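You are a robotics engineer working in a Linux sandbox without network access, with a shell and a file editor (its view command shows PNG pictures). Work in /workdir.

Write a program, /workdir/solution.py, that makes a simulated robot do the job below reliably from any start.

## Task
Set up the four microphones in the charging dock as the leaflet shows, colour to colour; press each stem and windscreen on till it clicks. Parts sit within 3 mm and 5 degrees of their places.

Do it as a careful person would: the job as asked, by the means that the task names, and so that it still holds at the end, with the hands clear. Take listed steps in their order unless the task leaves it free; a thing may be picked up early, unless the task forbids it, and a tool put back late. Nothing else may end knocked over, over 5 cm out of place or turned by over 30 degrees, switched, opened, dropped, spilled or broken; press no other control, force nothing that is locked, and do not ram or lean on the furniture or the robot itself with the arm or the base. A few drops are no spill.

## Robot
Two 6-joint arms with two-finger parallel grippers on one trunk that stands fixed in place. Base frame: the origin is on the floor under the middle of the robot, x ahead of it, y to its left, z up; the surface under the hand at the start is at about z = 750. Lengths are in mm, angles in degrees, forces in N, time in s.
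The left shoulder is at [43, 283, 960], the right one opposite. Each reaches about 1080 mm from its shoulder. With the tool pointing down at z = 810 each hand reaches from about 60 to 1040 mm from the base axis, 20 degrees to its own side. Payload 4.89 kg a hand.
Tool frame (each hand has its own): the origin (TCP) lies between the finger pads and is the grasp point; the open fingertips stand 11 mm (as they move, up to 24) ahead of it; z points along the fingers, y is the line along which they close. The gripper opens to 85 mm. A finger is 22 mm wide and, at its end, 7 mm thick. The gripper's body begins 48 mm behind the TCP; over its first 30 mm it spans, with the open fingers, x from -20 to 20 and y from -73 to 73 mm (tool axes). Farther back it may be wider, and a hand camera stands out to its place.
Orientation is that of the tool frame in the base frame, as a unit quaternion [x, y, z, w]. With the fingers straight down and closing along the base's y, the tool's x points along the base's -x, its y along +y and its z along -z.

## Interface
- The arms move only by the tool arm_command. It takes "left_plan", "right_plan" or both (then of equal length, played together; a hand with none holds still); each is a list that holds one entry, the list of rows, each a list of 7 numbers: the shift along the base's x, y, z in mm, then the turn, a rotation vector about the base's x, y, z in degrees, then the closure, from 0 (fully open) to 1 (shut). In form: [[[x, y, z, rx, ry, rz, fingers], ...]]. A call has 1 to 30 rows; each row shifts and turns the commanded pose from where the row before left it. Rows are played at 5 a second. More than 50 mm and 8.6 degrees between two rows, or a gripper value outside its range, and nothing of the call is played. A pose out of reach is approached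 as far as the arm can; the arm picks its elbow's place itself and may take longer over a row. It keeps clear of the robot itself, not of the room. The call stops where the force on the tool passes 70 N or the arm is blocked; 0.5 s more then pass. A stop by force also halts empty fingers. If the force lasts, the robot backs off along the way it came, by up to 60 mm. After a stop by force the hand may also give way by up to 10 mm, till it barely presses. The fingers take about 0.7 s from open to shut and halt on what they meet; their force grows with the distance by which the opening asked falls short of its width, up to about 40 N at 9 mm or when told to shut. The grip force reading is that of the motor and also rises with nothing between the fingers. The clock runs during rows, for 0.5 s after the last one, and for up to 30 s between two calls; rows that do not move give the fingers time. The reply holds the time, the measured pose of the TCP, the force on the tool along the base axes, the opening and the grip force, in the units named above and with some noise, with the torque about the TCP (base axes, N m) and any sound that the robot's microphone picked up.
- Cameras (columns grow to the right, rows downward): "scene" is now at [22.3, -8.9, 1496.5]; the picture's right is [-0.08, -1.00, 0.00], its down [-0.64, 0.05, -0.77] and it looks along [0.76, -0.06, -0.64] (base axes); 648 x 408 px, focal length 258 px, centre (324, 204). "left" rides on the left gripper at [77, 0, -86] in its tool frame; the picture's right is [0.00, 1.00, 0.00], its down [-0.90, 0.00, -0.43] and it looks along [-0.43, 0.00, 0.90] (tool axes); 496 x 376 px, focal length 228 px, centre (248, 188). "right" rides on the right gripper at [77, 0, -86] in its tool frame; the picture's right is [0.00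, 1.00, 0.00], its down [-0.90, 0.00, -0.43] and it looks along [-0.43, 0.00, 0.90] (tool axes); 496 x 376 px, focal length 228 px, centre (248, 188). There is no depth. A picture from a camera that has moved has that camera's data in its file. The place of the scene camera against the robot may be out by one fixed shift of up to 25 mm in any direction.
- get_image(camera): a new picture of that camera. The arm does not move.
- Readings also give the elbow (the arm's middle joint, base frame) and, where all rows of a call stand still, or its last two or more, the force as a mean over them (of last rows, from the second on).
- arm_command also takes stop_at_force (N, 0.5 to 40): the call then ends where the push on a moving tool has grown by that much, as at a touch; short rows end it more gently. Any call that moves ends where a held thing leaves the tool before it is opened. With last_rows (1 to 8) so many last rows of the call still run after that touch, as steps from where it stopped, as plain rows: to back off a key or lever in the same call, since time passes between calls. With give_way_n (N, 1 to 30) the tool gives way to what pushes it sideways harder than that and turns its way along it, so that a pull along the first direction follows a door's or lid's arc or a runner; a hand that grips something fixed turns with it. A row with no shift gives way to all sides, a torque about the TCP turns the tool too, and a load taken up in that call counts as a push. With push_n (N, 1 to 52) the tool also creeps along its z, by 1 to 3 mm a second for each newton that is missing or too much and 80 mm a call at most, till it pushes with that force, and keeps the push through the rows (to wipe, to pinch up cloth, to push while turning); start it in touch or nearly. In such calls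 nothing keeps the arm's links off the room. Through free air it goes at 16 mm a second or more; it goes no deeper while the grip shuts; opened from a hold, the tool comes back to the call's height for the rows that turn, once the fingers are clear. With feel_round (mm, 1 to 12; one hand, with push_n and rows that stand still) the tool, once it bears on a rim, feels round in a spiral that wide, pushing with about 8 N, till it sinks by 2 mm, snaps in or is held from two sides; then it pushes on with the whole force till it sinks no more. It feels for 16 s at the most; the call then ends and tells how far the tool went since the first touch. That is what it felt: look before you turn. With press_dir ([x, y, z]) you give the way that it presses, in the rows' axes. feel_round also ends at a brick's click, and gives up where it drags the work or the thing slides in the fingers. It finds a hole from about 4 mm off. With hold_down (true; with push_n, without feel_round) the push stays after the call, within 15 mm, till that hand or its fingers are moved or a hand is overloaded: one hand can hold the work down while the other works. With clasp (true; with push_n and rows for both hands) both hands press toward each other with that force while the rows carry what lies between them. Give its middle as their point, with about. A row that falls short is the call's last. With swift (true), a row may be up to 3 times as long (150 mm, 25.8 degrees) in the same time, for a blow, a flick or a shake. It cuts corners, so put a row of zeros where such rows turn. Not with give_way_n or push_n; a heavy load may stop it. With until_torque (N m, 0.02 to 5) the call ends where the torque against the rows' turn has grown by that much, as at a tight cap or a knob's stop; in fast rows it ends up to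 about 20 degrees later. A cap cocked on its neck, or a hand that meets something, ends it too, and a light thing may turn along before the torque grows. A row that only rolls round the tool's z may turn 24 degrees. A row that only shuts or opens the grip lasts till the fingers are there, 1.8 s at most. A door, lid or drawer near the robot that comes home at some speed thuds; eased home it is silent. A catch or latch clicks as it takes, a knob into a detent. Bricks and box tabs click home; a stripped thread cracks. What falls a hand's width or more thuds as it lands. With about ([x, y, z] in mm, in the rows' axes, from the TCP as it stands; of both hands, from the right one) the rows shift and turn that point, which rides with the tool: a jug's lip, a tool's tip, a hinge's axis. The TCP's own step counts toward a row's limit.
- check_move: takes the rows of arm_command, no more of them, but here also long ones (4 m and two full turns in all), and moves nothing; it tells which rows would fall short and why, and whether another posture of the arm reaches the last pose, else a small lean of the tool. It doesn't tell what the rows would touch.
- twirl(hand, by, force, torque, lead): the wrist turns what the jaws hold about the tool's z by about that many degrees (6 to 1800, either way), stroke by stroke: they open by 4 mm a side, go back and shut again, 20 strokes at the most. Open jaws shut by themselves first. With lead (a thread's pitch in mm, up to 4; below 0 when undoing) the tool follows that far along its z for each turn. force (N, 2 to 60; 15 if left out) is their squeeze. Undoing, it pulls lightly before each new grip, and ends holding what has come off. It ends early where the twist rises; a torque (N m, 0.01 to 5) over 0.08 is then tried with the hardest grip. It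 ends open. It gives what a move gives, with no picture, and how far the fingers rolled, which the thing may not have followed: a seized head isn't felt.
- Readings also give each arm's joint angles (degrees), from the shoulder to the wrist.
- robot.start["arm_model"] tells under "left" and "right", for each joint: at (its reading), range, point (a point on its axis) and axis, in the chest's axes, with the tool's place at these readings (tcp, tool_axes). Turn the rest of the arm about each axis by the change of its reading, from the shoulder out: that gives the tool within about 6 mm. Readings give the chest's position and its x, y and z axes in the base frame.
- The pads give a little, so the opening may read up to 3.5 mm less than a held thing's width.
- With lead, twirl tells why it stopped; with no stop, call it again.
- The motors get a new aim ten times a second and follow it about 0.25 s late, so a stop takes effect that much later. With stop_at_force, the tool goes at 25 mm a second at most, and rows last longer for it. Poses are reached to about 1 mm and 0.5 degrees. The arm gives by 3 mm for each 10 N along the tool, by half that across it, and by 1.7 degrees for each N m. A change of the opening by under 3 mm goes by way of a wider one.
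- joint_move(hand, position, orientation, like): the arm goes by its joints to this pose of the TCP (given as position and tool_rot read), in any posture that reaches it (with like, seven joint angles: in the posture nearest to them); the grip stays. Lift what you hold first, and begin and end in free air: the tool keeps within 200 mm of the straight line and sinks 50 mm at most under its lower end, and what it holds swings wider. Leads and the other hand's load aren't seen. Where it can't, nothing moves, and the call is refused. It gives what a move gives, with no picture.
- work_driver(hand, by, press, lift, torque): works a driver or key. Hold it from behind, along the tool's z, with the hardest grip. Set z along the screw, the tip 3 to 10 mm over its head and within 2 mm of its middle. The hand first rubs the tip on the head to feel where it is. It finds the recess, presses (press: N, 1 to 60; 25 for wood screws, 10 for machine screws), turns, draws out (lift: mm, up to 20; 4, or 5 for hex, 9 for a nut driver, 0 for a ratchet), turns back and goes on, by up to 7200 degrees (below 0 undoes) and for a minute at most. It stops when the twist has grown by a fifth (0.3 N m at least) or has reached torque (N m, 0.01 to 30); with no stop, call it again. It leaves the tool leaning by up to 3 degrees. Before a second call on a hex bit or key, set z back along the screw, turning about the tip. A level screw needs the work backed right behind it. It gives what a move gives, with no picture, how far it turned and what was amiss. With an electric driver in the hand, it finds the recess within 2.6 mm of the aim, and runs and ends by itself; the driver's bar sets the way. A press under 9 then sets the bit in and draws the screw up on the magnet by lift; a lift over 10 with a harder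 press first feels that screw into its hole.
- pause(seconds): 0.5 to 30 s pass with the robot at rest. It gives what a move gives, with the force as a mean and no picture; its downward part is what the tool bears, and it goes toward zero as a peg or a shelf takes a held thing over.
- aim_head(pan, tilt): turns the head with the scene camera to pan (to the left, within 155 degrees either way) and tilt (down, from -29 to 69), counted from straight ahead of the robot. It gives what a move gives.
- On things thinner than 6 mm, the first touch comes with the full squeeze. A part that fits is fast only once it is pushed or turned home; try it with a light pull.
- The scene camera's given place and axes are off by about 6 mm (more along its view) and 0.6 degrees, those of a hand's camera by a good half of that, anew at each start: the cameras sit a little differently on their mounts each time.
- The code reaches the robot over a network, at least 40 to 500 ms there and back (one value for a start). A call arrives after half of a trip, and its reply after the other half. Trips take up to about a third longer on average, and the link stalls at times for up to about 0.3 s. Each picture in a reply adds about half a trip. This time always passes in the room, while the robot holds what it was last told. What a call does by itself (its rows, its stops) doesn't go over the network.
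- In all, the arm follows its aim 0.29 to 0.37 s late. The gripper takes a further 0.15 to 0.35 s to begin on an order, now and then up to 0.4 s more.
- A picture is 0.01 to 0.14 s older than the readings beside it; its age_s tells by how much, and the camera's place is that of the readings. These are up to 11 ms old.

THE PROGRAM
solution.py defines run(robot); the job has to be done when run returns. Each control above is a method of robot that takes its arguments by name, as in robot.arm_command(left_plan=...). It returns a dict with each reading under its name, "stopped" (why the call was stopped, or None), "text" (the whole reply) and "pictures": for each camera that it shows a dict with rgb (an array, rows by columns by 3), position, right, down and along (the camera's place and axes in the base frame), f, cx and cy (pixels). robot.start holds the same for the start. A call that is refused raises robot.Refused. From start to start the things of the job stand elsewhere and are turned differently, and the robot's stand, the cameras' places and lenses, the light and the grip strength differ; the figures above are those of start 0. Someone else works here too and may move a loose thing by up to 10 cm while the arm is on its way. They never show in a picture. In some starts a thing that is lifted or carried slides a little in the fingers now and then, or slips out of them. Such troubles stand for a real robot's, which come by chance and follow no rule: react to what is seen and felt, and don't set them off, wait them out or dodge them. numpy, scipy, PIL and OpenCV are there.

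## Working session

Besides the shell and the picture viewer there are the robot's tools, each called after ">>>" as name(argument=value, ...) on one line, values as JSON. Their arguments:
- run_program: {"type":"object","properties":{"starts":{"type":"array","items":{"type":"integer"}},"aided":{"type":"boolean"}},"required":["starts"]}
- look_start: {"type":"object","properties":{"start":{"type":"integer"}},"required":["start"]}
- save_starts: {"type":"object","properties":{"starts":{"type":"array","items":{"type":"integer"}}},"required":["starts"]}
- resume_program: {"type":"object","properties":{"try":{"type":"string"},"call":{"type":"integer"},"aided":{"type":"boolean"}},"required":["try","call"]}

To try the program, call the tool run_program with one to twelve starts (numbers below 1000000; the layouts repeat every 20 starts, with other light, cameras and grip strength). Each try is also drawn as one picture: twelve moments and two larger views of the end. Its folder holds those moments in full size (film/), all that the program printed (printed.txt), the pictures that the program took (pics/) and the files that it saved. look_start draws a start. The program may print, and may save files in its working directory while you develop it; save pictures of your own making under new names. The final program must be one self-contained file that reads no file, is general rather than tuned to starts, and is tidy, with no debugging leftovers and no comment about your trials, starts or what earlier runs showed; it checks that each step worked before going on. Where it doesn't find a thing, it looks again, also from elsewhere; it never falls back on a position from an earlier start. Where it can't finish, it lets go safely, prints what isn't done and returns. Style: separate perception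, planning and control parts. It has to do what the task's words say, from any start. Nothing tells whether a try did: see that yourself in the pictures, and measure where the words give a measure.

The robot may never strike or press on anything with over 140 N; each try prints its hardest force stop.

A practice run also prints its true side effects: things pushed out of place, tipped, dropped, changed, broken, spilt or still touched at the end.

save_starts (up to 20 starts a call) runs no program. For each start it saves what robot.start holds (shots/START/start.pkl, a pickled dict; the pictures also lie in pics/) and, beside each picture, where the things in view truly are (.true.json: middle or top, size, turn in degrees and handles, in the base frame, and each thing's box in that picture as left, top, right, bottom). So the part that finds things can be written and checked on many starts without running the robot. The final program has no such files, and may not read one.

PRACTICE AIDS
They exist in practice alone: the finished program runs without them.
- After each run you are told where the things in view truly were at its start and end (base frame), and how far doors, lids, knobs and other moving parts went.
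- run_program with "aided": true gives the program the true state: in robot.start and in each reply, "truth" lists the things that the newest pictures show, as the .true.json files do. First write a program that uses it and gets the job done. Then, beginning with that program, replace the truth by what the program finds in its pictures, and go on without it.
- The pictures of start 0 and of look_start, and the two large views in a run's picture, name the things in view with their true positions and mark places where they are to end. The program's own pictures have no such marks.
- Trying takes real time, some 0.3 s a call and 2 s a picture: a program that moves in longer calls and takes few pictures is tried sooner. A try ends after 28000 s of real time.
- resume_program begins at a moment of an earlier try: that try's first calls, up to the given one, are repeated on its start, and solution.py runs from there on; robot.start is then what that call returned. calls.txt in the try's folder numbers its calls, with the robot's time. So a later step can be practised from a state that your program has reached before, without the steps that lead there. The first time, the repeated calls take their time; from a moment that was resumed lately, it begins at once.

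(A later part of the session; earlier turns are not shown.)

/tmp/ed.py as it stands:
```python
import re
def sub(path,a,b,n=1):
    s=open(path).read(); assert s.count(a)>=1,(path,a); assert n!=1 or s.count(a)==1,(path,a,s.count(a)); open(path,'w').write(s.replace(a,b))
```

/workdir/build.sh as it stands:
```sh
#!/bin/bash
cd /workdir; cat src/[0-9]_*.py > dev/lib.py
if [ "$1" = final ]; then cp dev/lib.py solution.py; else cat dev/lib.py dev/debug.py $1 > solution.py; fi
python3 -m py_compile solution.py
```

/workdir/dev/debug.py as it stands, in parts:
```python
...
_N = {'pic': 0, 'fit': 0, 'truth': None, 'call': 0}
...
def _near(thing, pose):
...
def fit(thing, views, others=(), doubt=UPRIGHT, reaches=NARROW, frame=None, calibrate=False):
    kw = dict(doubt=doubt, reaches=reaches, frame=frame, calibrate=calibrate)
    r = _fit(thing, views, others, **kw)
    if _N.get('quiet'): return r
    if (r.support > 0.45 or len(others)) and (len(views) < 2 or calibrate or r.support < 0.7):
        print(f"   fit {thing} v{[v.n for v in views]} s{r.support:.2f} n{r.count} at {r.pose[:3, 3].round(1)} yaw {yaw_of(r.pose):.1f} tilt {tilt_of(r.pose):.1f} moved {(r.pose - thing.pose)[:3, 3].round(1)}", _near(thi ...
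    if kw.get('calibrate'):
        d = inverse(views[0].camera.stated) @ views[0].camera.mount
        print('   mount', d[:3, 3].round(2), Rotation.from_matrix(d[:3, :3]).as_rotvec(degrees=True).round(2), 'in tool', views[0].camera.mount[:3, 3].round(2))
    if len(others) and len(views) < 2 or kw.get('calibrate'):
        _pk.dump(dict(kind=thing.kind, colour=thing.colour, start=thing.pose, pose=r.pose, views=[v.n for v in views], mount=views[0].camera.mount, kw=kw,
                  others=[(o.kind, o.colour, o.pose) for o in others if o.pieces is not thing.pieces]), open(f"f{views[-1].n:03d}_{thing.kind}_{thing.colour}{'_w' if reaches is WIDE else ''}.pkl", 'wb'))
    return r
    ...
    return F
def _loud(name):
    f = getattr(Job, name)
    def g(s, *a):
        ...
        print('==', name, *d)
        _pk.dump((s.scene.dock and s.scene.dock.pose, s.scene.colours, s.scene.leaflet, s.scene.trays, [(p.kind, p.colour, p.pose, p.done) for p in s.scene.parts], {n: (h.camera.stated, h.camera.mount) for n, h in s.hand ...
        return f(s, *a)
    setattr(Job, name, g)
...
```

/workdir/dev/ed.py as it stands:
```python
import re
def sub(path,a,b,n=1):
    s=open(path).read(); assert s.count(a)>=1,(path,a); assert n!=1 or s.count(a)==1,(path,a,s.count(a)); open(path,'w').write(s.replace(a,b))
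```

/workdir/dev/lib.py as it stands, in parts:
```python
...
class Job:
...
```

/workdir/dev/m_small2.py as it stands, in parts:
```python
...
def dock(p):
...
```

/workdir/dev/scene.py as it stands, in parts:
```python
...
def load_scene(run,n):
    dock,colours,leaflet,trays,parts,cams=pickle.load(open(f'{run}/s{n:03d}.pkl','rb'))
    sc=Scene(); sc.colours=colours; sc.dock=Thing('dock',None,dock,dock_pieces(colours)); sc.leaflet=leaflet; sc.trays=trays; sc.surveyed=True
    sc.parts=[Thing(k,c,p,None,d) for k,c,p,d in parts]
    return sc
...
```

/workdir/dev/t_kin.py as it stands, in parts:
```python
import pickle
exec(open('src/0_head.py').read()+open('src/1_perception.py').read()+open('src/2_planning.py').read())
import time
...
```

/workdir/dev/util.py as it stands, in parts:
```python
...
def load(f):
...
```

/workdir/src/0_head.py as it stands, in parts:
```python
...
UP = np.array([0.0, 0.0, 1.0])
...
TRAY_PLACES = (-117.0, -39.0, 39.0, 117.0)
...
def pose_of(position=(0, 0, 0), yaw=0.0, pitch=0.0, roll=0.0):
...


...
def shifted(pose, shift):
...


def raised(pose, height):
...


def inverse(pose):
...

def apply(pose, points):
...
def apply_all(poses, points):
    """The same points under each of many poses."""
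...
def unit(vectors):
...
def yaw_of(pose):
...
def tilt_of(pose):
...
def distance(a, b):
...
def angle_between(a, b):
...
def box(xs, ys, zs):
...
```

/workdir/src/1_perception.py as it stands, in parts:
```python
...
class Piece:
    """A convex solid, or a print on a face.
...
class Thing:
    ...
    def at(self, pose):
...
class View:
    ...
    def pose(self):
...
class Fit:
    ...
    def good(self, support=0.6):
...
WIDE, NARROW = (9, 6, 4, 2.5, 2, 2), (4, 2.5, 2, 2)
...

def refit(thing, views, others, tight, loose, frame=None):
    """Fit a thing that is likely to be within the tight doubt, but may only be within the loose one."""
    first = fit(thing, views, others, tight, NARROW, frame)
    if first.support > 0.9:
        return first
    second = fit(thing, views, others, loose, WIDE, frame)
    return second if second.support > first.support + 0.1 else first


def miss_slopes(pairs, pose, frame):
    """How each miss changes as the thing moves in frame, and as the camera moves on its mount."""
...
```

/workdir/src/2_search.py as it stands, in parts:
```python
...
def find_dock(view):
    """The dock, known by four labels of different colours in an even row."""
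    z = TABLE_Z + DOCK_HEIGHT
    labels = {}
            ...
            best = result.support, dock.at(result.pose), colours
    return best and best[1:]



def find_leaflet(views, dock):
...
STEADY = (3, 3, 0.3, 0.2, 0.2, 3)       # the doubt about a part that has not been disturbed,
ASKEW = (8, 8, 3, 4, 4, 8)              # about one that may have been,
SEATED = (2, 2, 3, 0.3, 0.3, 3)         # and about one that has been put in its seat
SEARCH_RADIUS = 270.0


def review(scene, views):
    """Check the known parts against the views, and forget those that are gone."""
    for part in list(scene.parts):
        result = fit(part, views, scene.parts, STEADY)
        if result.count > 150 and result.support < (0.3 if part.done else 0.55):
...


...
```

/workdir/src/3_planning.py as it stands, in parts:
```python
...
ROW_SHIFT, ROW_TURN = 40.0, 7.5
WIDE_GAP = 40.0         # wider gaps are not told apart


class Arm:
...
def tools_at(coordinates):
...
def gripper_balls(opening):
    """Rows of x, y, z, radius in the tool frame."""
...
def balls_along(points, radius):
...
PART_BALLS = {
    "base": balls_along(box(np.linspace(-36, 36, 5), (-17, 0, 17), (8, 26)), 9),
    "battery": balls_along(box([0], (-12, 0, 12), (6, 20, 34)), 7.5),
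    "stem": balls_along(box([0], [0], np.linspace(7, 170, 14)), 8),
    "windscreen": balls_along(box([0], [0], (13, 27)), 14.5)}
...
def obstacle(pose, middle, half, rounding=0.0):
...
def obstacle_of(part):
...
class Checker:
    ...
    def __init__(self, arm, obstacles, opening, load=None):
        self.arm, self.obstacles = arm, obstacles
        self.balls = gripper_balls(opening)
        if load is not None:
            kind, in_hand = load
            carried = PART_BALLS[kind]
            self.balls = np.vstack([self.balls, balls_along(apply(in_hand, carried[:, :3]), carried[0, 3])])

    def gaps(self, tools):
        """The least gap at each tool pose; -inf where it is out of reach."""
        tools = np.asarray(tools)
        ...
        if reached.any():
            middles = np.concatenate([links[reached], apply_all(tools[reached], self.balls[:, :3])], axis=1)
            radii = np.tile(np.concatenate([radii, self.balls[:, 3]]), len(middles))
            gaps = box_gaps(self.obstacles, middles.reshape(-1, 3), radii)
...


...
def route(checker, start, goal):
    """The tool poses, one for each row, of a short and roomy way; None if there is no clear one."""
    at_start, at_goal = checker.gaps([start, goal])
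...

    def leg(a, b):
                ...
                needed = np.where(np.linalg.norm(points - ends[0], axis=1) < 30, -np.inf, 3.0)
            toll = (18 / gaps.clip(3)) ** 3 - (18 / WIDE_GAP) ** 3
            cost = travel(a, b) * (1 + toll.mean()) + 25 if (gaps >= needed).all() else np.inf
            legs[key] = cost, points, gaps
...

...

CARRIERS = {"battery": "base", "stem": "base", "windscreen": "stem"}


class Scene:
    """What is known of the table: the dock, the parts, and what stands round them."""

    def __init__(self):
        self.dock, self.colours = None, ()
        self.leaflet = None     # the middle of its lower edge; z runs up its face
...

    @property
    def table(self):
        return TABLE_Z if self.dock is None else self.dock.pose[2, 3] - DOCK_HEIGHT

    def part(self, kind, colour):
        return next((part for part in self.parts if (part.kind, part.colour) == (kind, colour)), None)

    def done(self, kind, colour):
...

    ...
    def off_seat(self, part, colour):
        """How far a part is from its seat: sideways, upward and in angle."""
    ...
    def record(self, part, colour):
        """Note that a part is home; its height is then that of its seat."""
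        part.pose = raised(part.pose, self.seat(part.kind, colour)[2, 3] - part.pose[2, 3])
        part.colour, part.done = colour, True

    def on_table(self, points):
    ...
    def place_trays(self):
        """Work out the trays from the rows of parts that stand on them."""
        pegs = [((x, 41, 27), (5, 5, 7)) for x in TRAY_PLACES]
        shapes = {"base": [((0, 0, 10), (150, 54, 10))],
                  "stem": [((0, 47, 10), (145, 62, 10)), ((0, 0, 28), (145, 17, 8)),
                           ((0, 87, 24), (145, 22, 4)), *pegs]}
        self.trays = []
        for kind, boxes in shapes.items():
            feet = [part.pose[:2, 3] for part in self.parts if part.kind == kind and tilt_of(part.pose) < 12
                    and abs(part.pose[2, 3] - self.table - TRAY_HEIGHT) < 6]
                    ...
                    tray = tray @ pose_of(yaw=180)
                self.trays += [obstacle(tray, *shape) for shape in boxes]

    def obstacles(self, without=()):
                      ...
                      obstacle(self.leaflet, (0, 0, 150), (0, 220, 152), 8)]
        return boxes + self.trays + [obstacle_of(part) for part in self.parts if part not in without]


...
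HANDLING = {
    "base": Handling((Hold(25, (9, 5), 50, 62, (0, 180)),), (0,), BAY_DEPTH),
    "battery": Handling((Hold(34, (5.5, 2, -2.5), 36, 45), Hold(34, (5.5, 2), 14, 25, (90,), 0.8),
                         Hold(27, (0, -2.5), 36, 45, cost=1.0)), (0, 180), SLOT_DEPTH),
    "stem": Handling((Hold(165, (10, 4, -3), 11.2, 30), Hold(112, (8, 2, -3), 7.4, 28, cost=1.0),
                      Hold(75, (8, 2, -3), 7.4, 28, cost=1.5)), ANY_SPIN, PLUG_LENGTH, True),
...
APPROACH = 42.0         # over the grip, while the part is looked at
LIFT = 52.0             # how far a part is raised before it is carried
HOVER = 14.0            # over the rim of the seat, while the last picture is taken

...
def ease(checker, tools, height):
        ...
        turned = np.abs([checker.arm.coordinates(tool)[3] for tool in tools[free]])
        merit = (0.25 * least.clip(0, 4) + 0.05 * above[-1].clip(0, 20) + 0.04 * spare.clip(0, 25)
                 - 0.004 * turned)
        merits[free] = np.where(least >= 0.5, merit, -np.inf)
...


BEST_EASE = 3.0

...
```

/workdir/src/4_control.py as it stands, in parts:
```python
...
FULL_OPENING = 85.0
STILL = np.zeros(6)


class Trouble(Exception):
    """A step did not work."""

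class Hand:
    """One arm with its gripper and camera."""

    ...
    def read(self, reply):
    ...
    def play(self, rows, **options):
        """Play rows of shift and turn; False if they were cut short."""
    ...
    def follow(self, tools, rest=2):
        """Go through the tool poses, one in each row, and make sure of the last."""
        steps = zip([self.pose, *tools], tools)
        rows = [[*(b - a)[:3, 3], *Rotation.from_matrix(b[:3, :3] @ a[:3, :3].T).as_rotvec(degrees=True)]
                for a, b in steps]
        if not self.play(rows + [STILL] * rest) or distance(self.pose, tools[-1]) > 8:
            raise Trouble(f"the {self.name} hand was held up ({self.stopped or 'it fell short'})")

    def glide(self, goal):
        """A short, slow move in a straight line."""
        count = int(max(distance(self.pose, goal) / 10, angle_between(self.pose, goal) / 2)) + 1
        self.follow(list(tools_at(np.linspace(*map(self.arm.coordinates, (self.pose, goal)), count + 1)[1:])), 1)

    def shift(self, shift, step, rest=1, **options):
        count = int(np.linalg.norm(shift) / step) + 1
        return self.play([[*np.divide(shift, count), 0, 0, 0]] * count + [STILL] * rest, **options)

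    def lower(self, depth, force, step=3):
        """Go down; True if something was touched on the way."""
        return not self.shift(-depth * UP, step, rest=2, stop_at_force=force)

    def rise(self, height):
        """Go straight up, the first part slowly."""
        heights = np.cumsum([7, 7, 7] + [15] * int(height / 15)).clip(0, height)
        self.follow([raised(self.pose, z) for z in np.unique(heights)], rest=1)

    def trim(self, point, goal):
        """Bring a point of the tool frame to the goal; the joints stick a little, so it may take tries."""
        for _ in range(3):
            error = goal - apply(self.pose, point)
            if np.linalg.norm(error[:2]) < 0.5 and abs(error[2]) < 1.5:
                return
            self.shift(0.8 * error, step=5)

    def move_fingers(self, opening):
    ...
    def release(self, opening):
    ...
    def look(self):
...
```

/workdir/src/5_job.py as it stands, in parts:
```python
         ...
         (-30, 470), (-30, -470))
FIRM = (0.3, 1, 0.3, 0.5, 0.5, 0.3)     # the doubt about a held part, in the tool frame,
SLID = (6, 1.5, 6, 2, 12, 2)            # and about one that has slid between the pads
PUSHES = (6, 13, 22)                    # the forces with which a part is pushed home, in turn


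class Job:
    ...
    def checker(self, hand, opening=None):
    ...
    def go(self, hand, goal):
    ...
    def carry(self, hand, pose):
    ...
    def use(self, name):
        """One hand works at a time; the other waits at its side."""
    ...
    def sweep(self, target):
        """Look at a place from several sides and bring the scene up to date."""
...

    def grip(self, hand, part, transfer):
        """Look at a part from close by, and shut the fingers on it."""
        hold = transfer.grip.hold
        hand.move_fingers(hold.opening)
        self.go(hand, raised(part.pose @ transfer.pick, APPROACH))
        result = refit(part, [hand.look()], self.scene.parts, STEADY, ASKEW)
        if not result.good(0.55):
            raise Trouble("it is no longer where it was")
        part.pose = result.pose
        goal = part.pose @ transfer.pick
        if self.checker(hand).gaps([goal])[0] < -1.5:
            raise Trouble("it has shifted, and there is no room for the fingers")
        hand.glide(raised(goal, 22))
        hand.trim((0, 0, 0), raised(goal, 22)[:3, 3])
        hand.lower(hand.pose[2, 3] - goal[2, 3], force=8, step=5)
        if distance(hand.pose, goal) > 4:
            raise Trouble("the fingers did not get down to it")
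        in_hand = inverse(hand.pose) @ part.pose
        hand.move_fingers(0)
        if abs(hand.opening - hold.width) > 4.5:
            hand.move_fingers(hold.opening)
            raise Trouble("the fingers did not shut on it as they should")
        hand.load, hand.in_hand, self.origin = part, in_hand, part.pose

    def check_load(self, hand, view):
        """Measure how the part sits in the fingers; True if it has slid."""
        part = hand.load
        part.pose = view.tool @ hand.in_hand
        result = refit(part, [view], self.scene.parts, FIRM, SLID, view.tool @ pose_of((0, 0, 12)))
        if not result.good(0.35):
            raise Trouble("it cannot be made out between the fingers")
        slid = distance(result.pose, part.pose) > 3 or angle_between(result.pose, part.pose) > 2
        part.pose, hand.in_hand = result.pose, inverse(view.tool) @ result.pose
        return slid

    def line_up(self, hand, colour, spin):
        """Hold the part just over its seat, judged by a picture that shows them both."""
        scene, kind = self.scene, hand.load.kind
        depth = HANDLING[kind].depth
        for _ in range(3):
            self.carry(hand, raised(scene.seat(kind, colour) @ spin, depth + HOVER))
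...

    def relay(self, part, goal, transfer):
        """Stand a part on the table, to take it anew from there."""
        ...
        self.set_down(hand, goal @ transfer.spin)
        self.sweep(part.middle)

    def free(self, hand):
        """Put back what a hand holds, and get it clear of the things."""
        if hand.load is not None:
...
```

```bash
cd /workdir && cat > /tmp/a.py <<'E'
import sys; sys.path.insert(0,'dev')
from ed import sub
PE='src/1_perception.py'; S='src/2_search.py'; P='src/3_planning.py'; C='src/4_control.py'; J='src/5_job.py'
# ---- perception
sub(PE,'''def refit(thing, views, others, tight, loose, frame=None):
    """Fit a thing that is likely to be within the tight doubt, but may only be within the loose one."""
    first = fit(thing, views, others, tight, NARROW, frame)
    if first.support > 0.9:
        return first
    second = fit(thing, views, others, loose, WIDE, frame)
    return second if second.support > first.support + 0.1 else first


''','')
sub(S,'''SEATED = (2, 2, 3, 0.3, 0.3, 3)         # and about one that has been put in its seat
SEARCH_RADIUS = 270.0

''','''SEATED = (2, 2, 3, 0.3, 0.3, 3)         # about one that may be in its seat,
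HELD = (0.6, 1, 1.5, 0.5, 1, 0.3)       # and about each guess at one between the pads
SWINGS = {"base": (0, -3, 3, -6, 6), "battery": (0, -3, 3, -6, 6),
          "stem": (0, -2, 2, -4, 4), "windscreen": (0,)}
SEARCH_RADIUS = 270.0


def find_again(part, view, others):
    """A part that is most likely where it was last seen, but may have been nudged."""
    first = fit(part, [view], others, STEADY)
    if first.support > 0.75:
        return first
    second = fit(part, [view], others, ASKEW, WIDE)
    return second if second.support > first.support + 0.15 else first


def find_held(part, view, others):
    """A part between the fingers; it may have slid down, or swung about the line of the grip."""
    pads = pose_of(apply(view.tool, (0, 0, 12)), yaw_of(view.tool @ pose_of(yaw=90)) - 90)
    best, most = None, -np.inf
    for drop, swing in itertools.product(range(-4, 25, 4), SWINGS[part.kind]):
        guess = pads @ pose_of((0, 0, -drop), pitch=swing) @ inverse(pads) @ part.pose
        result = fit(part.at(guess), [view], others, HELD, frame=pads)
        merit = result.count * (result.support - 0.5) - 5 * (drop != 0) - 1.5 * abs(swing)
        if merit > most and result.good(0.35):
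            best, most = result, merit
    return best

''')
sub(S,'''    """Check the known parts against the views, and forget those that are gone."""
    for part in list(scene.parts):
        result = fit(part, views, scene.parts, STEADY)''','''    """Check the known things against the views, and forget the parts that are gone."""
    result = fit(scene.dock, views, scene.parts, STEADY)
    if result.count > 400 and result.support < 0.4:
        found = next(filter(None, map(find_dock, views)), None)
        if found:
            scene.move_dock(fit(found[0], views, doubt=(10, 10, 0.5, 0.1, 0.1, 5)).pose)
    for part in list(scene.parts):
        result = fit(part, views, scene.solids, STEADY)''')
sub(S,'''    return best and best[1:]


''','''    return best and best[1:]

''')
# ---- planning
sub(P,'''WIDE_GAP = 40.0         # wider gaps are not told apart
''','''WIDE_GAP = 40.0         # wider gaps are not told apart
SAG = 18.0              # room that is kept under a load, which may slide in the fingers
''')
sub(P,'''        self.balls = gripper_balls(opening)
        if load is not None:
            kind, in_hand = load
            carried = PART_BALLS[kind]
            self.balls = np.vstack([self.balls, balls_along(apply(in_hand, carried[:, :3]), carried[0, 3])])
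''','''        self.balls = gripper_balls(opening)
        self.sags = np.zeros(len(self.balls))
        if load is not None:
            kind, in_hand = load
            carried = balls_along(apply(in_hand, PART_BALLS[kind][:, :3]), PART_BALLS[kind][0, 3])
            self.balls = np.vstack([self.balls, carried, carried])
            self.sags = np.concatenate([self.sags, np.repeat([0, SAG], len(carried))])
''')
sub(P,'''            middles = np.concatenate([links[reached], apply_all(tools[reached], self.balls[:, :3])], axis=1)
''','''            on_tool = apply_all(tools[reached], self.balls[:, :3]) - np.outer(self.sags, UP)
            middles = np.concatenate([links[reached], on_tool], axis=1)
''')
sub(P,'''"""The tool poses, one for each row, of a short and roomy way; None if there is no clear one."""''',
'''"""The tool poses, one for each row, of a short, low and roomy way; None if there is no clear one."""''')
sub(P,'''            toll = (18 / gaps.clip(3)) ** 3 - (18 / WIDE_GAP) ** 3
''','''            toll = (14 / gaps.clip(3)) ** 3 + (points[:, 2] - max(start[2, 3], goal[2, 3])).clip(0) / 100
''')
sub(P,'''    def part(self, kind, colour):
''','''    @property
    def solids(self):
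        """The things that may hide a part."""
        return self.parts + self.trays

    def part(self, kind, colour):
''')
sub(P,'''        """Note that a part is home; its height is then that of its seat."""
        part.pose = raised(part.pose, self.seat(part.kind, colour)[2, 3] - part.pose[2, 3])
        part.colour, part.done = colour, True
''','''        """Note that a part is home; only a base has play in its seat."""
        seat = self.seat(part.kind, colour)
        part.pose = raised(part.pose, seat[2, 3] - part.pose[2, 3]) if part.kind == "base" else seat
        part.colour, part.done = colour, True

    def move_dock(self, pose):
        motion = pose @ inverse(self.dock.pose)
        for thing in [self.dock] + [part for part in self.parts if part.done]:
            thing.pose = motion @ thing.pose
''')
sub(P,'''        pegs = [((x, 41, 27), (5, 5, 7)) for x in TRAY_PLACES]
        shapes = {"base": [((0, 0, 10), (150, 54, 10))],
                  "stem": [((0, 47, 10), (145, 62, 10)), ((0, 0, 28), (145, 17, 8)),
                           ((0, 87, 24), (145, 22, 4)), *pegs]}
        self.trays = []
        for kind, boxes in shapes.items():
''','''        for kind, boxes in TRAY_BOXES.items():
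''')
sub(P,'''                self.trays += [obstacle(tray, *shape) for shape in boxes]
''','''                self.trays.append(Thing("tray", None, tray, [Piece(box(*ranges), None) for ranges in boxes]))
''')
sub(P,'''        return boxes + self.trays + [obstacle_of(part) for part in self.parts if part not in without]
''','''        boxes += [obstacle(tray.pose, piece.middle, np.ptp(piece.corners, axis=0) / 2)
                  for tray in self.trays for piece in tray.pieces]
        return boxes + [obstacle_of(part) for part in self.parts if part not in without]
''')
sub(P,'''CARRIERS = {"battery": "base", "stem": "base", "windscreen": "stem"}
''','''CARRIERS = {"battery": "base", "stem": "base", "windscreen": "stem"}
# The trays, as ranges of x, y and z about the row of bases or of stems that stands on each.
TRAY_BOXES = {"base": [((-150, 150), (-54, 54), (0, 20))],
              "stem": [((-145, 145), (-15, 109), (0, 20)),          # the plate,
                       ((-145, 145), (-17, 17), (20, 36)),          # the rail for the stems,
                       ((-145, 145), (65, 109), (20, 28)),          # the block for the batteries,
                       *[((x - 5, x + 5), (36, 46), (20, 34)) for x in TRAY_PLACES]]}   # the pegs
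''')
sub(P,'HOVER = 14.0  ','HOVER = 26.0  ')
sub(P,'''        merit = (0.25 * least.clip(0, 4) + 0.05 * above[-1].clip(0, 20) + 0.04 * spare.clip(0, 25)
                 - 0.004 * turned)''','''        merit = (0.8 * least.clip(0, 2.5) + 0.1 * least.clip(0, 5) + 0.05 * above[-1].clip(0, 20)
                 + 0.04 * spare.clip(0, 25) - 0.004 * turned)''')
sub(P,'BEST_EASE = 3.0','BEST_EASE = 4.5')
# ---- control
sub(C,'''        steps = zip([self.pose, *tools], tools)
        rows = [[*(b - a)[:3, 3], *Rotation.from_matrix(b[:3, :3] @ a[:3, :3].T).as_rotvec(degrees=True)]
                for a, b in steps]
        if not self.play(rows + [STILL] * rest) or distance(self.pose, tools[-1]) > 8:
''','''        if not self.play(rows_through([self.pose, *tools]) + [STILL] * rest) or distance(self.pose, tools[-1]) > 8:
''')
sub(C,'''    def glide(self, goal):
        """A short, slow move in a straight line."""
        count = int(max(distance(self.pose, goal) / 10, angle_between(self.pose, goal) / 2)) + 1
        self.follow(list(tools_at(np.linspace(*map(self.arm.coordinates, (self.pose, goal)), count + 1)[1:])), 1)

    def shift(self, shift, step, rest=1, **options):
        count = int(np.linalg.norm(shift) / step) + 1
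        return self.play([[*np.divide(shift, count), 0, 0, 0]] * count + [STILL] * rest, **options)

    def lower(self, depth, force, step=3):
        """Go down; True if something was touched on the way."""
        return not self.shift(-depth * UP, step, rest=2, stop_at_force=force)
''','''    def glide(self, goal, force, step=5, rest=1):
        """A slow move in a straight line that ends at a touch; False if it did."""
        count = int(max(distance(self.pose, goal) / step, angle_between(self.pose, goal) / 2)) + 1
        tools = tools_at(np.linspace(*map(self.arm.coordinates, (self.pose, goal)), count + 1))
        return self.play(rows_through(tools) + [STILL] * rest, stop_at_force=force)

    def lower(self, depth, force, step=3):
        self.glide(raised(self.pose, -depth), force, step, rest=2)
''')
sub(C,'''    def trim(self, point, goal):
        """Bring a point of the tool frame to the goal; the joints stick a little, so it may take tries."""
        for _ in range(3):
            error = goal - apply(self.pose, point)
            if np.linalg.norm(error[:2]) < 0.5 and abs(error[2]) < 1.5:
                return
            self.shift(0.8 * error, step=5)
''','''    def settle_at(self, goal, point=(0, 0, 0)):
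        """Glide to a pose, exactly for one point of the tool frame; the joints stick, so it takes tries."""
        free = self.glide(goal, TOUCH)
        for _ in range(3):
            error = apply(goal, point) - apply(self.pose, point)
            if not free or (np.linalg.norm(error[:2]) < 0.5 and abs(error[2]) < 1.5):
                break
            free = self.glide(shifted(self.pose, 0.8 * error), TOUCH)
        return free
''')
sub(C,'''STILL = np.zeros(6)

''','''STILL = np.zeros(6)
TOUCH = 8.0             # the force that ends a move close to things

''')
sub(C,'''class Hand:
''','''def rows_through(tools):
    return [[*(b - a)[:3, 3], *Rotation.from_matrix(b[:3, :3] @ a[:3, :3].T).as_rotvec(degrees=True)]
            for a, b in zip(tools, tools[1:])]


class Hand:
''')
# ---- job
s=open(J).read()
a=s.index('    def grip(self, hand, part, transfer):'); b=s.index('    def relay(self')
s=s[:a]+'''    def grip(self, hand, part, transfer):
        """Look at a part from close by, and shut the fingers on it."""
        hold = transfer.grip.hold
        hand.move_fingers(hold.opening)
        self.go(hand, raised(part.pose @ transfer.pick, APPROACH))
        result = find_again(part, hand.look(), self.scene.solids)
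        if not result.good(0.55):
            raise Trouble("it is no longer where it was")
        part.pose = result.pose
        goal = part.pose @ transfer.pick
        if self.checker(hand).gaps([goal])[0] < -1.5:
            raise Trouble("it has shifted, and there is no room for the fingers")
        if hand.settle_at(raised(goal, 22)):
            hand.lower(hand.pose[2, 3] - goal[2, 3], TOUCH, step=5)
        if distance(hand.pose, goal) > 4:
            raise Trouble("the fingers did not get down to it")
        in_hand = inverse(hand.pose) @ part.pose
        hand.move_fingers(0)
        if abs(hand.opening - hold.width) > 4.5:
            hand.move_fingers(hold.opening)
            raise Trouble("the fingers did not shut on it as they should")
        hand.load, hand.in_hand, self.origin = part, in_hand, part.pose

    def hover(self, hand, pose):
        """Bring the part in hand to a pose, see how it sits in the fingers, and return that picture."""
        part = hand.load
        for _ in range(3):
            self.carry(hand, pose)
            view = hand.look()
            expected = view.tool @ hand.in_hand
            result = find_held(part.at(expected), view, self.scene.solids)
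            if result is None:
                raise Trouble("it cannot be made out between the fingers")
            part.pose, hand.in_hand = result.pose, inverse(view.tool) @ result.pose
            if distance(result.pose, expected) < 4 and angle_between(result.pose, expected) < 2.5:
                break
        return view

    def offer(self, hand, pose, nudge):
        """Hold the part at a pose, nudged along the line in which the camera judges worst."""
        tool = pose @ inverse(hand.in_hand)
        along = unit(np.cross(tool[:3, 1], UP))
        return hand.settle_at(shifted(tool, nudge * along), hand.in_hand[:3, 3])

    def line_up(self, hand, colour, spin, nudge):
        """Hold the part just over its seat, judged by a picture that shows them both."""
        scene, kind = self.scene, hand.load.kind
        depth, carrier = HANDLING[kind].depth, scene.carrier(kind, colour)
        view = self.hover(hand, raised(scene.seat(kind, colour) @ spin, depth + HOVER))
        result = fit(carrier, [view], scene.parts, (2, 2, 0.2, 0.1, 0.1, 2 if carrier.kind == "base" else 0.1))
        if not result.good(0.45):
            raise Trouble(f"the {carrier} is no longer where it was")
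        carrier.pose = result.pose
        return self.offer(hand, raised(scene.seat(kind, colour) @ spin, depth + 3), nudge)

    def push_home(self, hand, colour, short):
        """Lower the part into its seat, and press it till it clicks if it is made to; True if it is in."""
        part = hand.load
        how, level = HANDLING[part.kind], self.scene.seat(part.kind, colour)[2, 3]
        hand.clicked = False
        for force in PUSHES:
            hand.lower(part.pose[2, 3] - level - (short or -2 - 0.4 * force), force, step=3 if force < 10 else 2)
            gap = part.pose[2, 3] - level - short
            if hand.clicked or (gap < 3.5 and (not how.clicks or force == PUSHES[-1])):
                self.pressed.add((part.kind, colour))
                return True
            if force > PUSHES[0] and gap + short > how.depth - 5:
                break       # it bears on the rim
        return False

    def let_go(self, hand):
        hand.release(hand.opening + 11)
        hand.rise(APPROACH)

    def set_down(self, hand, pose):
        """Stand the part in hand at a pose on the table or on its tray."""
        part = hand.load
        for nudge in NUDGES:
            self.hover(hand, raised(pose, LIFT))
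            if self.offer(hand, raised(pose, 20), nudge):
                hand.lower(20 + 5, force=5)
            if part.pose[2, 3] - pose[2, 3] < 6:
                return self.let_go(hand)
            hand.rise(pose[2, 3] + LIFT - part.pose[2, 3])
        raise Trouble("it could not be put down where it should stand")

    def install(self, part, colour, transfer):
        scene, how = self.scene, HANDLING[part.kind]
        hand = self.use(transfer.hand)
        sideways, upward, turned = scene.off_seat(part, colour)
        stuck_in = how.clicks and sideways < 4 and upward < how.depth - 5 and turned < 8
        self.grip(hand, part, transfer)
        if not (stuck_in and self.push_home(hand, colour, 0)):
            hand.rise(LIFT)
            for nudge in NUDGES:
                if self.line_up(hand, colour, transfer.spin, nudge):
                    if self.push_home(hand, colour, transfer.grip.short):
                        break
                hand.rise(scene.seat(part.kind, colour)[2, 3] + how.depth + HOVER - part.pose[2, 3])
            else:
                raise Trouble("it would not go in")
        self.let_go(hand)
        part.pose = scene.seat(part.kind, colour) @ transfer.spin
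        result = fit(part, [hand.look()], scene.parts, STEADY)
        if not (result.good(0.55) and distance(result.pose, part.pose) < 5):
            raise Trouble("it does not seem to sit right")
        part.pose = result.pose
        scene.record(part, colour)

'''+s[b:]
open(J,'w').write(s)
sub(J,'''FIRM = (0.3, 1, 0.3, 0.5, 0.5, 0.3)     # the doubt about a held part, in the tool frame,
SLID = (6, 1.5, 6, 2, 12, 2)            # and about one that has slid between the pads
PUSHES = (6, 13, 22)                    # the forces with which a part is pushed home, in turn
''','''PUSHES = (6, 13, 22)                    # the forces with which a part is pushed home, in turn
NUDGES = (0, 0, 2.5, -2.5, 5, -5)       # how far off its aim it is offered, in turn
''')
sub(J,'''        self.sweep(part.middle)

    # ------------------------------------------------------------ the whole job''','''        self.sweep(part.middle)
        self.sweep(self.scene.dock.pose[:3, 3])

    # ------------------------------------------------------------ the whole job''')
sub(C,"        heights = np.cumsum([7, 7, 7] + [15] * int(height / 15)).clip(0, height)","        heights = np.cumsum([7, 7, 7] + [15] * int(height / 15)).clip(0, max(height, 1))")
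# ---- dev
D='dev/debug.py'
sub(D,"s.scene.leaflet, s.scene.trays, [","s.scene.leaflet, [(t.pose, [p.corners for p in t.pieces]) for t in s.scene.trays], [")
sub(D,'''def _loud(name):''','''_held = find_held
def find_held(part, view, others):
    _N['quiet'] = True; r = _held(part, view, others); _N['quiet'] = False
    print(f"   fit held {part} v[{view.n}]", r and f"s{r.support:.2f} n{r.count} at {r.pose[:3, 3].round(1)} tilt {tilt_of(r.pose):.1f} moved {(r.pose - part.pose)[:3, 3].round(1)} {_near(part, r.pose)}", 'pred', _near(part, part.pose).split('err')[-1])
    _pk.dump(dict(kind=part.kind, colour=part.colour, start=part.pose, pose=r.pose if r else part.pose, views=[view.n], mount=view.camera.mount, kw=dict(frame=1),
                  others=[(o.kind, o.colour, o.pose) for o in others if o.pieces is not part.pieces and o.kind != 'tray']), open(f"f{view.n:03d}_{part.kind}_{part.colour}.pkl", 'wb'))
    return r
def _loud(name):''')
sub(D,"for o in others if o.pieces is not thing.pieces]), open","for o in others if o.pieces is not thing.pieces and o.kind != 'tray']), open")
sub(D,"(len(views) < 2 or calibrate or r.support < 0.7)","(len(views) < 2 or calibrate or (r.support < 0.7 and r.count > 150 and doubt is STEADY))")
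sub('dev/scene.py',"sc.trays=trays;","sc.trays=[Thing('tray',None,t[0],[Piece(c,None) for c in t[1]]) for t in trays if len(t)==2];")
E
python3 /tmp/a.py && ./build.sh && export OMP_NUM_THREADS=1 OPENBLAS_NUM_THREADS=1 && (python3 dev/t_plan.py 0 1 2 3 4 5 6 7 8 9 > /tmp/p1.txt & python3 dev/t_plan.py 10 11 12 13 14 15 16 17 18 19 > /tmp/p2.txt; wait); cat /tmp/p1.txt /tmp/p2.txt | grep -E 'NONE|RELAY|NOAPP|^[0-9]| t ' | tr '\n' ' '; echo; head -18 /tmp/p1.txt | cut -c1-200
```

```text
0 2    t 25.8 1 2    t 26.1 2 2    t 28.3 3 2    t 25.7 4 2    t 27.7 5 2    t 26.6 6 2    t 25.7 7 2    t 26.3 8 2    t 30.1 9 2    t 26.5 10 2    t 25.9 11 2    t 25.2 12 2    t 27.1 13 2    t 28.3 14 2    t 27.1 15 2    t 25.2 16 2    t 27.3 17 2    t 27.1 18 2    t 24.7 19 2    t 24.6 
0 2
   base y:r-0 h25w50 93>0 m8.6 r19c7 a27 | g:r-0 h25w50 93>0 m8.6 r18c7 a27 | b:r-0 h25w50 93>0 m8.6 r19c7 a27 | r:r-0 h25w50 93>0 m8.6 r20c7 a27
   batt y:r-0 h34w36 6>0 m8.1 r22c6 a8 | g:r10 h34w36 6>0 m7.2 r20c6 a12 | b:l5 h34w36 6>0 m7.7 r17c6 a10 | r:l-0 h34w36 6>0 m7.9 r21c6 a8
   stem y:r20 h165w11 21>0 m7.3 r13c7 a23 | g:r-0 h165w11 6>0 m9.0 r11c7 a23 | b:l10 h165w11 -9>0 m7.9 r10c7 a24 | r:l-0 h165w11 6>0 m9.0 r6c7 a24
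   wind y:r-0 h19w28 -69>0 m8.7 r15c6 a18 | g:r-0 h19w28 -69>0 m8.3 r15c6 a18 | b:l5 h19w28 -69>-15 m7.9 r14c6 a18 | r:l-0 h19w28 -69>0 m8.7 r14c6 a19
   t 25.8
1 2
   base y:r-0 h25w50 91>0 m8.6 r18c7 a27 | g:r-0 h25w50 91>0 m8.5 r19c7 a17 | b:r-0 h25w50 91>0 m8.6 r19c7 a27 | r:r-0 h25w50 91>0 m8.6 r19c7 a27
   batt y:r-0 h34w36 -7>0 m8.2 r23c6 a9 | g:r-0 h34w36 -7>0 m8.2 r28c6 a8 | b:r15 h34w36 -7>0 m6.8 r14c6 a17 | r:l10 h34w36 -7>0 m6.8 r22c6 a12
   stem y:r10 h165w11 -7>0 m8.2 r13c7 a24 | g:r-0 h165w11 -7>0 m9.0 r11c7 a24 | b:r20 h165w11 23>0 m7.1 r10c7 a23 | r:r-0 h165w11 -7>0 m9.0 r7c7 a24
   wind y:r-0 h19w28 68>0 m8.7 r16c6 a19 | g:r-0 h19w28 68>0 m8.7 r15c6 a17 | b:r-5 h19w28 -112>0 m7.8 r20c6 a18 | r:l20 h19w28 -82>0 m6.7 r16c6 a16
   t 26.1
2 2
   base y:r-0 h25w50 90>0 m8.6 r18c7 a27 | g:r-0 h25w50 90>0 m8.6 r18c7 a27 | b:r-0 h25w50 90>0 m8.6 r18c7 a27 | r:r5 h25w50 90>0 m7.4 r20c6 a27
   batt y:r-0 h34w36 -3>0 m8.2 r23c6 a9 | g:r10 h34w36 -3>0 m7.3 r20c6 a12 | b:l10 h34w14 -79>-90 m5.5 r18c6 a12 | r:l-0 h34w14 -93>90 m7.3 r41c6 a31
   stem y:r15 h165w11 27>0 m7.7 r13c7 a24 | g:r-0 h165w11 -3>0 m9.0 r11c7 a23 | b:l10 h165w11 -18>0 m8.1 r10c7 a24 | r:l-0 h165w11 -3>0 m9.0 r7c7 a24
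   wind y:r-0 h19w28 72>0 m8.7 r16c6 a19 | g:r-0 h19w28 72>0 m8.7 r15c6 a19 | b:l5 h19w28 -78>-15 m7.9 r13c6 a18 | r:l-0 h19w28 72>0 m8.7 r14c6 a18
   t 28.3
```

```bash
cd /workdir && ./build.sh && ls runs && grep -c . solution.py && grep -n "def hover\|def offer\|def settle_at\|def find_held\|SAG" src/*.py
```

```text
002_start1
003_start0
004_start0
004_start5
005_start0
006_start2
006_start4
006_start6
006_start7
008_start0
008_start1
008_start10
008_start17
008_start2
008_start7
009_start2
009_start4
010_start11
010_start12
010_start3
010_start5
010_start8
010_start9
1553
src/2_search.py:277:def find_held(part, view, others):
src/3_planning.py:14:SAG = 18.0              # room that is kept under a load, which may slide in the fingers
src/3_planning.py:129:            self.sags = np.concatenate([self.sags, np.repeat([0, SAG], len(carried))])
src/4_control.py:77:    def settle_at(self, goal, point=(0, 0, 0)):
src/5_job.py:144:    def hover(self, hand, pose):
src/5_job.py:159:    def offer(self, hand, pose, nudge):
```

```bash
cd /workdir && cat > dev/drop.py <<'E'

# ---- practice only: let parts fall on their way ----
_follow, _install, _D = Hand.follow, Job.install, {'seen': set(), 'arm': False}
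DROP_P = {'base': 0.4, 'battery': 0.5, 'stem': 0.5, 'windscreen': 0.5}
def _inst(s, part, colour, transfer):
    if 'rng' not in _D: _D['rng'] = np.random.default_rng(int(s.scene.dock.pose[0, 3] * 1e4) % 100000)
    _D['arm'] = (part.kind, colour) not in _D['seen'] and _D['rng'].random() < DROP_P[part.kind]
    _D['seen'].add((part.kind, colour))
    return _install(s, part, colour, transfer)
Job.install = _inst
def _fol(s, tools, rest=2):
    if not (_D['arm'] and s.load is not None and rest == 2): return _follow(s, tools, rest)
    _D['arm'] = False
    rows = rows_through([s.pose, *tools]) + [STILL] * 4; k = int(_D['rng'].integers(0, min(len(rows) - 5, 25)))
    rows = [[*map(float, r), 1.0 if i < k else 1 - (s.opening + 12) / 85] for i, r in enumerate(rows[:k + 4])]
    load, s.load = s.load, None
    s.read(s.robot.arm_command(**{s.name + '_plan': [rows]})); load.pose = s.pose @ s.in_hand
    s.play([STILL] * 3)
    raise Trouble(f'DROPPED for practice in row {k} of {len(tools)}')
Hand.follow = _fol
E
./build.sh dev/drop.py; sed -i 's/print(.-. \* 2600)/print("-" * 2000)/' dev/debug.py; tail -2 dev/debug.py
```

```text
    finally:
        print('cpu', round(_tm.process_time() - t, 1)); print("-" * 2000)
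```

>>> run_program(starts=[13,14,15,16], aided=true)

```text
start 13: the program ran to its end; ended at 1528 s after 659 calls; force stops 0; side effects: none; picture: runs/011_start13/film.png
truly, at the start (base frame, mm): microphone base middle [829.0, -328.0, 787.0], turned 3.0 degrees; battery pack middle [671.0, 192.0, 790.0], turned -91.0 degrees; microphone base middle [673.0, -338.0, 787.0], turned 3.0 degrees; battery pack middle [749.0, 191.0, 790.0], turned -91.0 degrees; microphone base middle [907.0, -324.0, 787.0], turned 3.0 degrees; battery pack middle [827.0, 190.0, 790.0], turned -91.0 degrees; microphone base middle [751.0, -333.0, 787.0], turned 3.0 degrees; battery pack middle [905.0, 189.0, 790.0], turned -91.0 degrees; gooseneck stem middle [748.0, 104.0, 860.0], turned -91.0 degrees; foam windscreen middle [905.0, 143.0, 790.0], turned -91.0 degrees; gooseneck stem middle [904.0, 102.0, 860.0], turned -91.0 degrees; foam windscreen middle [827.0, 144.0, 790.0], turned -91.0 degrees; gooseneck stem middle [670.0, 105.0, 860.0], turned -91.0 degrees; foam windscreen middle [749.0, 145.0, 790.0], turned -91.0 degrees; gooseneck stem middle [826.0, 103.0, 860.0], turned -91.0 degrees; foam windscreen middle [671.0, 146.0, 790.0], turned -91.0 degrees
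truly, at the end (base frame, mm): microphone base middle [807.0, 25.0, 779.0], turned -90.0 degrees; battery pack middle [923.0, -207.0, 757.0], turned 73.0 degrees; microphone base middle [807.0, -49.0, 779.0], turned -90.0 degrees; battery pack middle [570.0, -322.0, 757.0], turned 7.0 degrees; microphone base middle [805.0, -122.0, 779.0], turned -90.0 degrees; battery pack middle [835.0, -122.0, 790.0], turned -90.0 degrees; microphone base middle [805.0, -194.0, 779.0], turned -90.0 degrees; battery pack middle [837.0, -49.0, 790.0], turned -91.0 degrees; gooseneck stem middle [804.0, 25.0, 871.0], turned -93.0 degrees; foam windscreen middle [804.0, 25.0, 953.0], turned -19.0 degrees; gooseneck stem middle [985.0, -65.0, 758.0], turned -171.0 degrees; foam windscreen middle [827.0, 143.0, 790.0], turned -91.0 degrees; gooseneck stem middle [802.0, -122.0, 871.0], turned -90.0 degrees; foam windscreen middle [802.0, -122.0, 953.0], turned -38.0 degrees; gooseneck stem middle [802.0, -194.0, 871.0], turned -28.0 degrees; foam windscreen middle [802.0, -194.0, 953.0], turned -18.0 degrees
-----------------------------------------------------------------------------------------------------------------------------------------------------------------------------------------------------------------------------------------------------------------------------------------------------------------------------------------------------------------------------------------------------------------------------------------------------------------------------------------------------------------------------------------------------------------------------------------------------------------------------------------------------------------------------------------------------------------------------------------------------------------------------------------------------------------------------------------------------------------------------------------------------------------------------------------------------------------------------------------------------------------------------------------------------------------------------------------------------------------------------------------------------------------------------------------------------------------------------------------------------------------------------------------------------------------------------------------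----------------------------------------------------------------------------------------------------------------------------------------------------------------------------------------------------------------------------------------------------------------------------------------------------------------------------------------------------------------------------------------------------------------------------------------------------------------------------------------------------------------------------------------------------------------------------------------------------------------------------------------------------------------------------------------------------------------------------------------------------------------------------------------------------------------------------------------------------------------------------------------------------------------------------------------------------------------------------------------------------------------------------------------------------------------------------------------------------------------------------------------------------------------------------------------------------------------------------------------------------------

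start 14: the program ran to its end; ended at 1792 s after 780 calls; force stops 0; side effects: none; picture: runs/011_start14/film.png
truly, at the start (base frame, mm): microphone base middle [840.0, -369.0, 787.0], turned -1.0 degrees; battery pack middle [677.0, 144.0, 790.0], turned -88.0 degrees; microphone base middle [684.0, -368.0, 787.0], turned -1.0 degrees; battery pack middle [755.0, 147.0, 790.0], turned -88.0 degrees; microphone base middle [918.0, -370.0, 787.0], turned -1.0 degrees; battery pack middle [832.0, 149.0, 790.0], turned -88.0 degrees; microphone base middle [762.0, -369.0, 787.0], turned -1.0 degrees; battery pack middle [910.0, 152.0, 790.0], turned -88.0 degrees; gooseneck stem middle [757.0, 60.0, 860.0], turned -88.0 degrees; foam windscreen middle [912.0, 106.0, 790.0], turned -88.0 degrees; gooseneck stem middle [913.0, 65.0, 860.0], turned -88.0 degrees; foam windscreen middle [834.0, 103.0, 790.0], turned -88.0 degrees; gooseneck stem middle [679.0, 57.0, 860.0], turned -88.0 degrees; foam windscreen middle [756.0, 101.0, 790.0], turned -88.0 degrees; gooseneck stem middle [835.0, 62.0, 860.0], turned -88.0 degrees; foam windscreen middle [678.0, 98.0, 790.0], turned -88.0 degrees
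truly, at the end (base frame, mm): microphone base middle [807.0, -25.0, 779.0], turned -90.0 degrees; battery pack middle [593.0, 38.0, 757.0], turned -58.0 degrees; microphone base middle [806.0, -99.0, 779.0], turned -90.0 degrees; battery pack middle [835.0, -245.0, 790.0], turned -90.0 degrees; microphone base middle [805.0, -172.0, 779.0], turned -91.0 degrees; battery pack middle [835.0, -172.0, 790.0], turned -91.0 degrees; microphone base middle [805.0, -245.0, 779.0], turned -90.0 degrees; battery pack middle [836.0, -99.0, 790.0], turned -90.0 degrees; gooseneck stem middle [804.0, -25.0, 871.0], turned -115.0 degrees; foam windscreen middle [892.0, 106.0, 784.0], turned 155.0 degrees; gooseneck stem middle [803.0, -99.0, 871.0], turned -71.0 degrees; foam windscreen middle [803.0, -99.0, 953.0], turned -2.0 degrees; gooseneck stem middle [802.0, -171.0, 871.0], turned -82.0 degrees; foam windscreen middle [802.0, -171.0, 953.0], turned -79.0 degrees; gooseneck stem middle [696.0, -256.0, 769.0], turned -7.0 degrees; foam windscreen middle [679.0, 98.0, 790.0], turned -88.0 degrees
-----------------------------------------------------------------------------------------------------------------------------------------------------------------------------------------------------------------------------------------------------------------------------------------------------------------------------------------------------------------------------------------------------------------------------------------------------------------------------------------------------------------------------------------------------------------------------------------------------------------------------------------------------------------------------------------------------------------------------------------------------------------------------------------------------------------------------------------------------------------------------------------------------------------------------------------------------------------------------------------------------------------------------------------------------------------------------------------------------------------------------------------------------------------------------------------------------------------------------------------------------------------------------------------------------------------------------------------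----------------------------------------------------------------------------------------------------------------------------------------------------------------------------------------------------------------------------------------------------------------------------------------------------------------------------------------------------------------------------------------------------------------------------------------------------------------------------------------------------------------------------------------------------------------------------------------------------------------------------------------------------------------------------------------------------------------------------------------------------------------------------------------------------------------------------------------------------------------------------------------------------------------------------------------------------------------------------------------------------------------------------------------------------------------------------------------------------------------------------------------------------------------------------------------------------------------------------------------------------------

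start 15: the program ran to its end; ended at 1322 s after 585 calls; force stops 0; side effects: none; picture: runs/011_start15/film.png
truly, at the start (base frame, mm): microphone base middle [841.0, -325.0, 787.0], turned -2.0 degrees; battery pack middle [695.0, 195.0, 790.0], turned -92.0 degrees; microphone base middle [685.0, -319.0, 787.0], turned -2.0 degrees; battery pack middle [773.0, 193.0, 790.0], turned -92.0 degrees; microphone base middle [919.0, -328.0, 787.0], turned -2.0 degrees; battery pack middle [851.0, 190.0, 790.0], turned -92.0 degrees; microphone base middle [763.0, -322.0, 787.0], turned -2.0 degrees; battery pack middle [929.0, 187.0, 790.0], turned -92.0 degrees; gooseneck stem middle [770.0, 106.0, 860.0], turned -92.0 degrees; foam windscreen middle [927.0, 142.0, 790.0], turned -92.0 degrees; gooseneck stem middle [926.0, 101.0, 860.0], turned -92.0 degrees; foam windscreen middle [849.0, 144.0, 790.0], turned -92.0 degrees; gooseneck stem middle [692.0, 108.0, 860.0], turned -92.0 degrees; foam windscreen middle [771.0, 147.0, 790.0], turned -92.0 degrees; gooseneck stem middle [848.0, 103.0, 860.0], turned -92.0 degrees; foam windscreen middle [693.0, 149.0, 790.0], turned -92.0 degrees
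truly, at the end (base frame, mm): microphone base middle [805.0, 25.0, 779.0], turned -90.0 degrees; battery pack middle [837.0, -195.0, 790.0], turned -90.0 degrees; microphone base middle [805.0, -49.0, 779.0], turned -90.0 degrees; battery pack middle [671.0, -64.0, 770.0], turned 81.0 degrees; microphone base middle [805.0, -122.0, 779.0], turned -90.0 degrees; battery pack middle [834.0, -123.0, 790.0], turned -90.0 degrees; microphone base middle [807.0, -195.0, 779.0], turned -90.0 degrees; battery pack middle [836.0, -49.0, 790.0], turned -90.0 degrees; gooseneck stem middle [802.0, 25.0, 871.0], turned -90.0 degrees; foam windscreen middle [831.0, 73.0, 785.0], turned -29.0 degrees; gooseneck stem middle [802.0, -49.0, 871.0], turned -91.0 degrees; foam windscreen middle [802.0, -49.0, 953.0], turned -97.0 degrees; gooseneck stem middle [802.0, -122.0, 871.0], turned 31.0 degrees; foam windscreen middle [802.0, -122.0, 953.0], turned -132.0 degrees; gooseneck stem middle [804.0, -195.0, 871.0], turned -120.0 degrees; foam windscreen middle [804.0, -195.0, 953.0], turned 23.0 degrees
-----------------------------------------------------------------------------------------------------------------------------------------------------------------------------------------------------------------------------------------------------------------------------------------------------------------------------------------------------------------------------------------------------------------------------------------------------------------------------------------------------------------------------------------------------------------------------------------------------------------------------------------------------------------------------------------------------------------------------------------------------------------------------------------------------------------------------------------------------------------------------------------------------------------------------------------------------------------------------------------------------------------------------------------------------------------------------------------------------------------------------------------------------------------------------------------------------------------------------------------------------------------------------------------------------------------------------------------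----------------------------------------------------------------------------------------------------------------------------------------------------------------------------------------------------------------------------------------------------------------------------------------------------------------------------------------------------------------------------------------------------------------------------------------------------------------------------------------------------------------------------------------------------------------------------------------------------------------------------------------------------------------------------------------------------------------------------------------------------------------------------------------------------------------------------------------------------------------------------------------------------------------------------------------------------------------------------------------------------------------------------------------------------------------------------------------------------------------------------------------------------------------------------------------------------------------------------------------------------------

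start 16: the program ran to its end; ended at 2580 s after 1251 calls; force stops 0; side effects: none; picture: runs/011_start16/film.png
truly, at the start (base frame, mm): microphone base middle [842.0, -323.0, 787.0], turned 2.0 degrees; battery pack middle [707.0, 185.0, 790.0], turned -88.0 degrees; microphone base middle [686.0, -328.0, 787.0], turned 2.0 degrees; battery pack middle [785.0, 188.0, 790.0], turned -88.0 degrees; microphone base middle [920.0, -320.0, 787.0], turned 2.0 degrees; battery pack middle [863.0, 191.0, 790.0], turned -88.0 degrees; microphone base middle [764.0, -326.0, 787.0], turned 2.0 degrees; battery pack middle [941.0, 193.0, 790.0], turned -88.0 degrees; gooseneck stem middle [788.0, 101.0, 860.0], turned -88.0 degrees; foam windscreen middle [943.0, 147.0, 790.0], turned -88.0 degrees; gooseneck stem middle [944.0, 106.0, 860.0], turned -88.0 degrees; foam windscreen middle [865.0, 145.0, 790.0], turned -88.0 degrees; gooseneck stem middle [710.0, 99.0, 860.0], turned -88.0 degrees; foam windscreen middle [787.0, 142.0, 790.0], turned -88.0 degrees; gooseneck stem middle [866.0, 104.0, 860.0], turned -88.0 degrees; foam windscreen middle [709.0, 140.0, 790.0], turned -88.0 degrees
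truly, at the end (base frame, mm): microphone base middle [806.0, 24.0, 779.0], turned -90.0 degrees; battery pack middle [836.0, -120.0, 790.0], turned 90.0 degrees; microphone base middle [807.0, -49.0, 779.0], turned -90.0 degrees; battery pack middle [820.0, 97.0, 806.0], turned -87.0 degrees; microphone base middle [806.0, -120.0, 779.0], turned -90.0 degrees; battery pack middle [837.0, -49.0, 790.0], turned -90.0 degrees; microphone base middle [806.0, -195.0, 779.0], turned -90.0 degrees; battery pack middle [836.0, 25.0, 790.0], turned -90.0 degrees; gooseneck stem middle [803.0, 24.0, 871.0], turned -23.0 degrees; foam windscreen middle [803.0, 24.0, 953.0], turned -2.0 degrees; gooseneck stem middle [804.0, -49.0, 871.0], turned -83.0 degrees; foam windscreen middle [804.0, -49.0, 953.0], turned 146.0 degrees; gooseneck stem middle [803.0, -120.0, 871.0], turned -83.0 degrees; foam windscreen middle [803.0, -120.0, 953.0], turned -154.0 degrees; gooseneck stem middle [803.0, -195.0, 871.0], turned -150.0 degrees; foam windscreen middle [803.0, -195.0, 953.0], turned -1.0 degrees
--------------------------------------------------------------------------------------------------------------------------------------------------------------------------------------------------------------------------------------------------------------------------------------------------------------------------------------------------------------------------------------------------------------------------------------------------------------------------------------------------------------------------------------------------------------------------------------------------------------------------------------------------------------------------------------------------------------------------------------------------------------------------------------------------------------------------------------------------------------------------------------------------------------------------------------------------------------------------------------------------------------------------------------------------------------------------------------------------------------------------------------------------------------------------------------------------------------------------------------------------------------------------------------------------------------------------------------------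-------------------------------------------------------------------------------------------------------------------------------------------------------------------------------------------------------------------------------------------------------------------------------------------------------------------------------------------------------------------------------------------------------------------------------------------------------------------------------------------------------------------------------------------------------------------------------------------------------------------------------------------------------------------------------------------------------------------------------------------------------------------------------------------------------------------------------------------------------------------------------------------------------------------------------------------------------------------------------------------------------------------------------------------------------------------------------------------------------------------------------------------------------------------------------------------------------------------------------------------------------
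```

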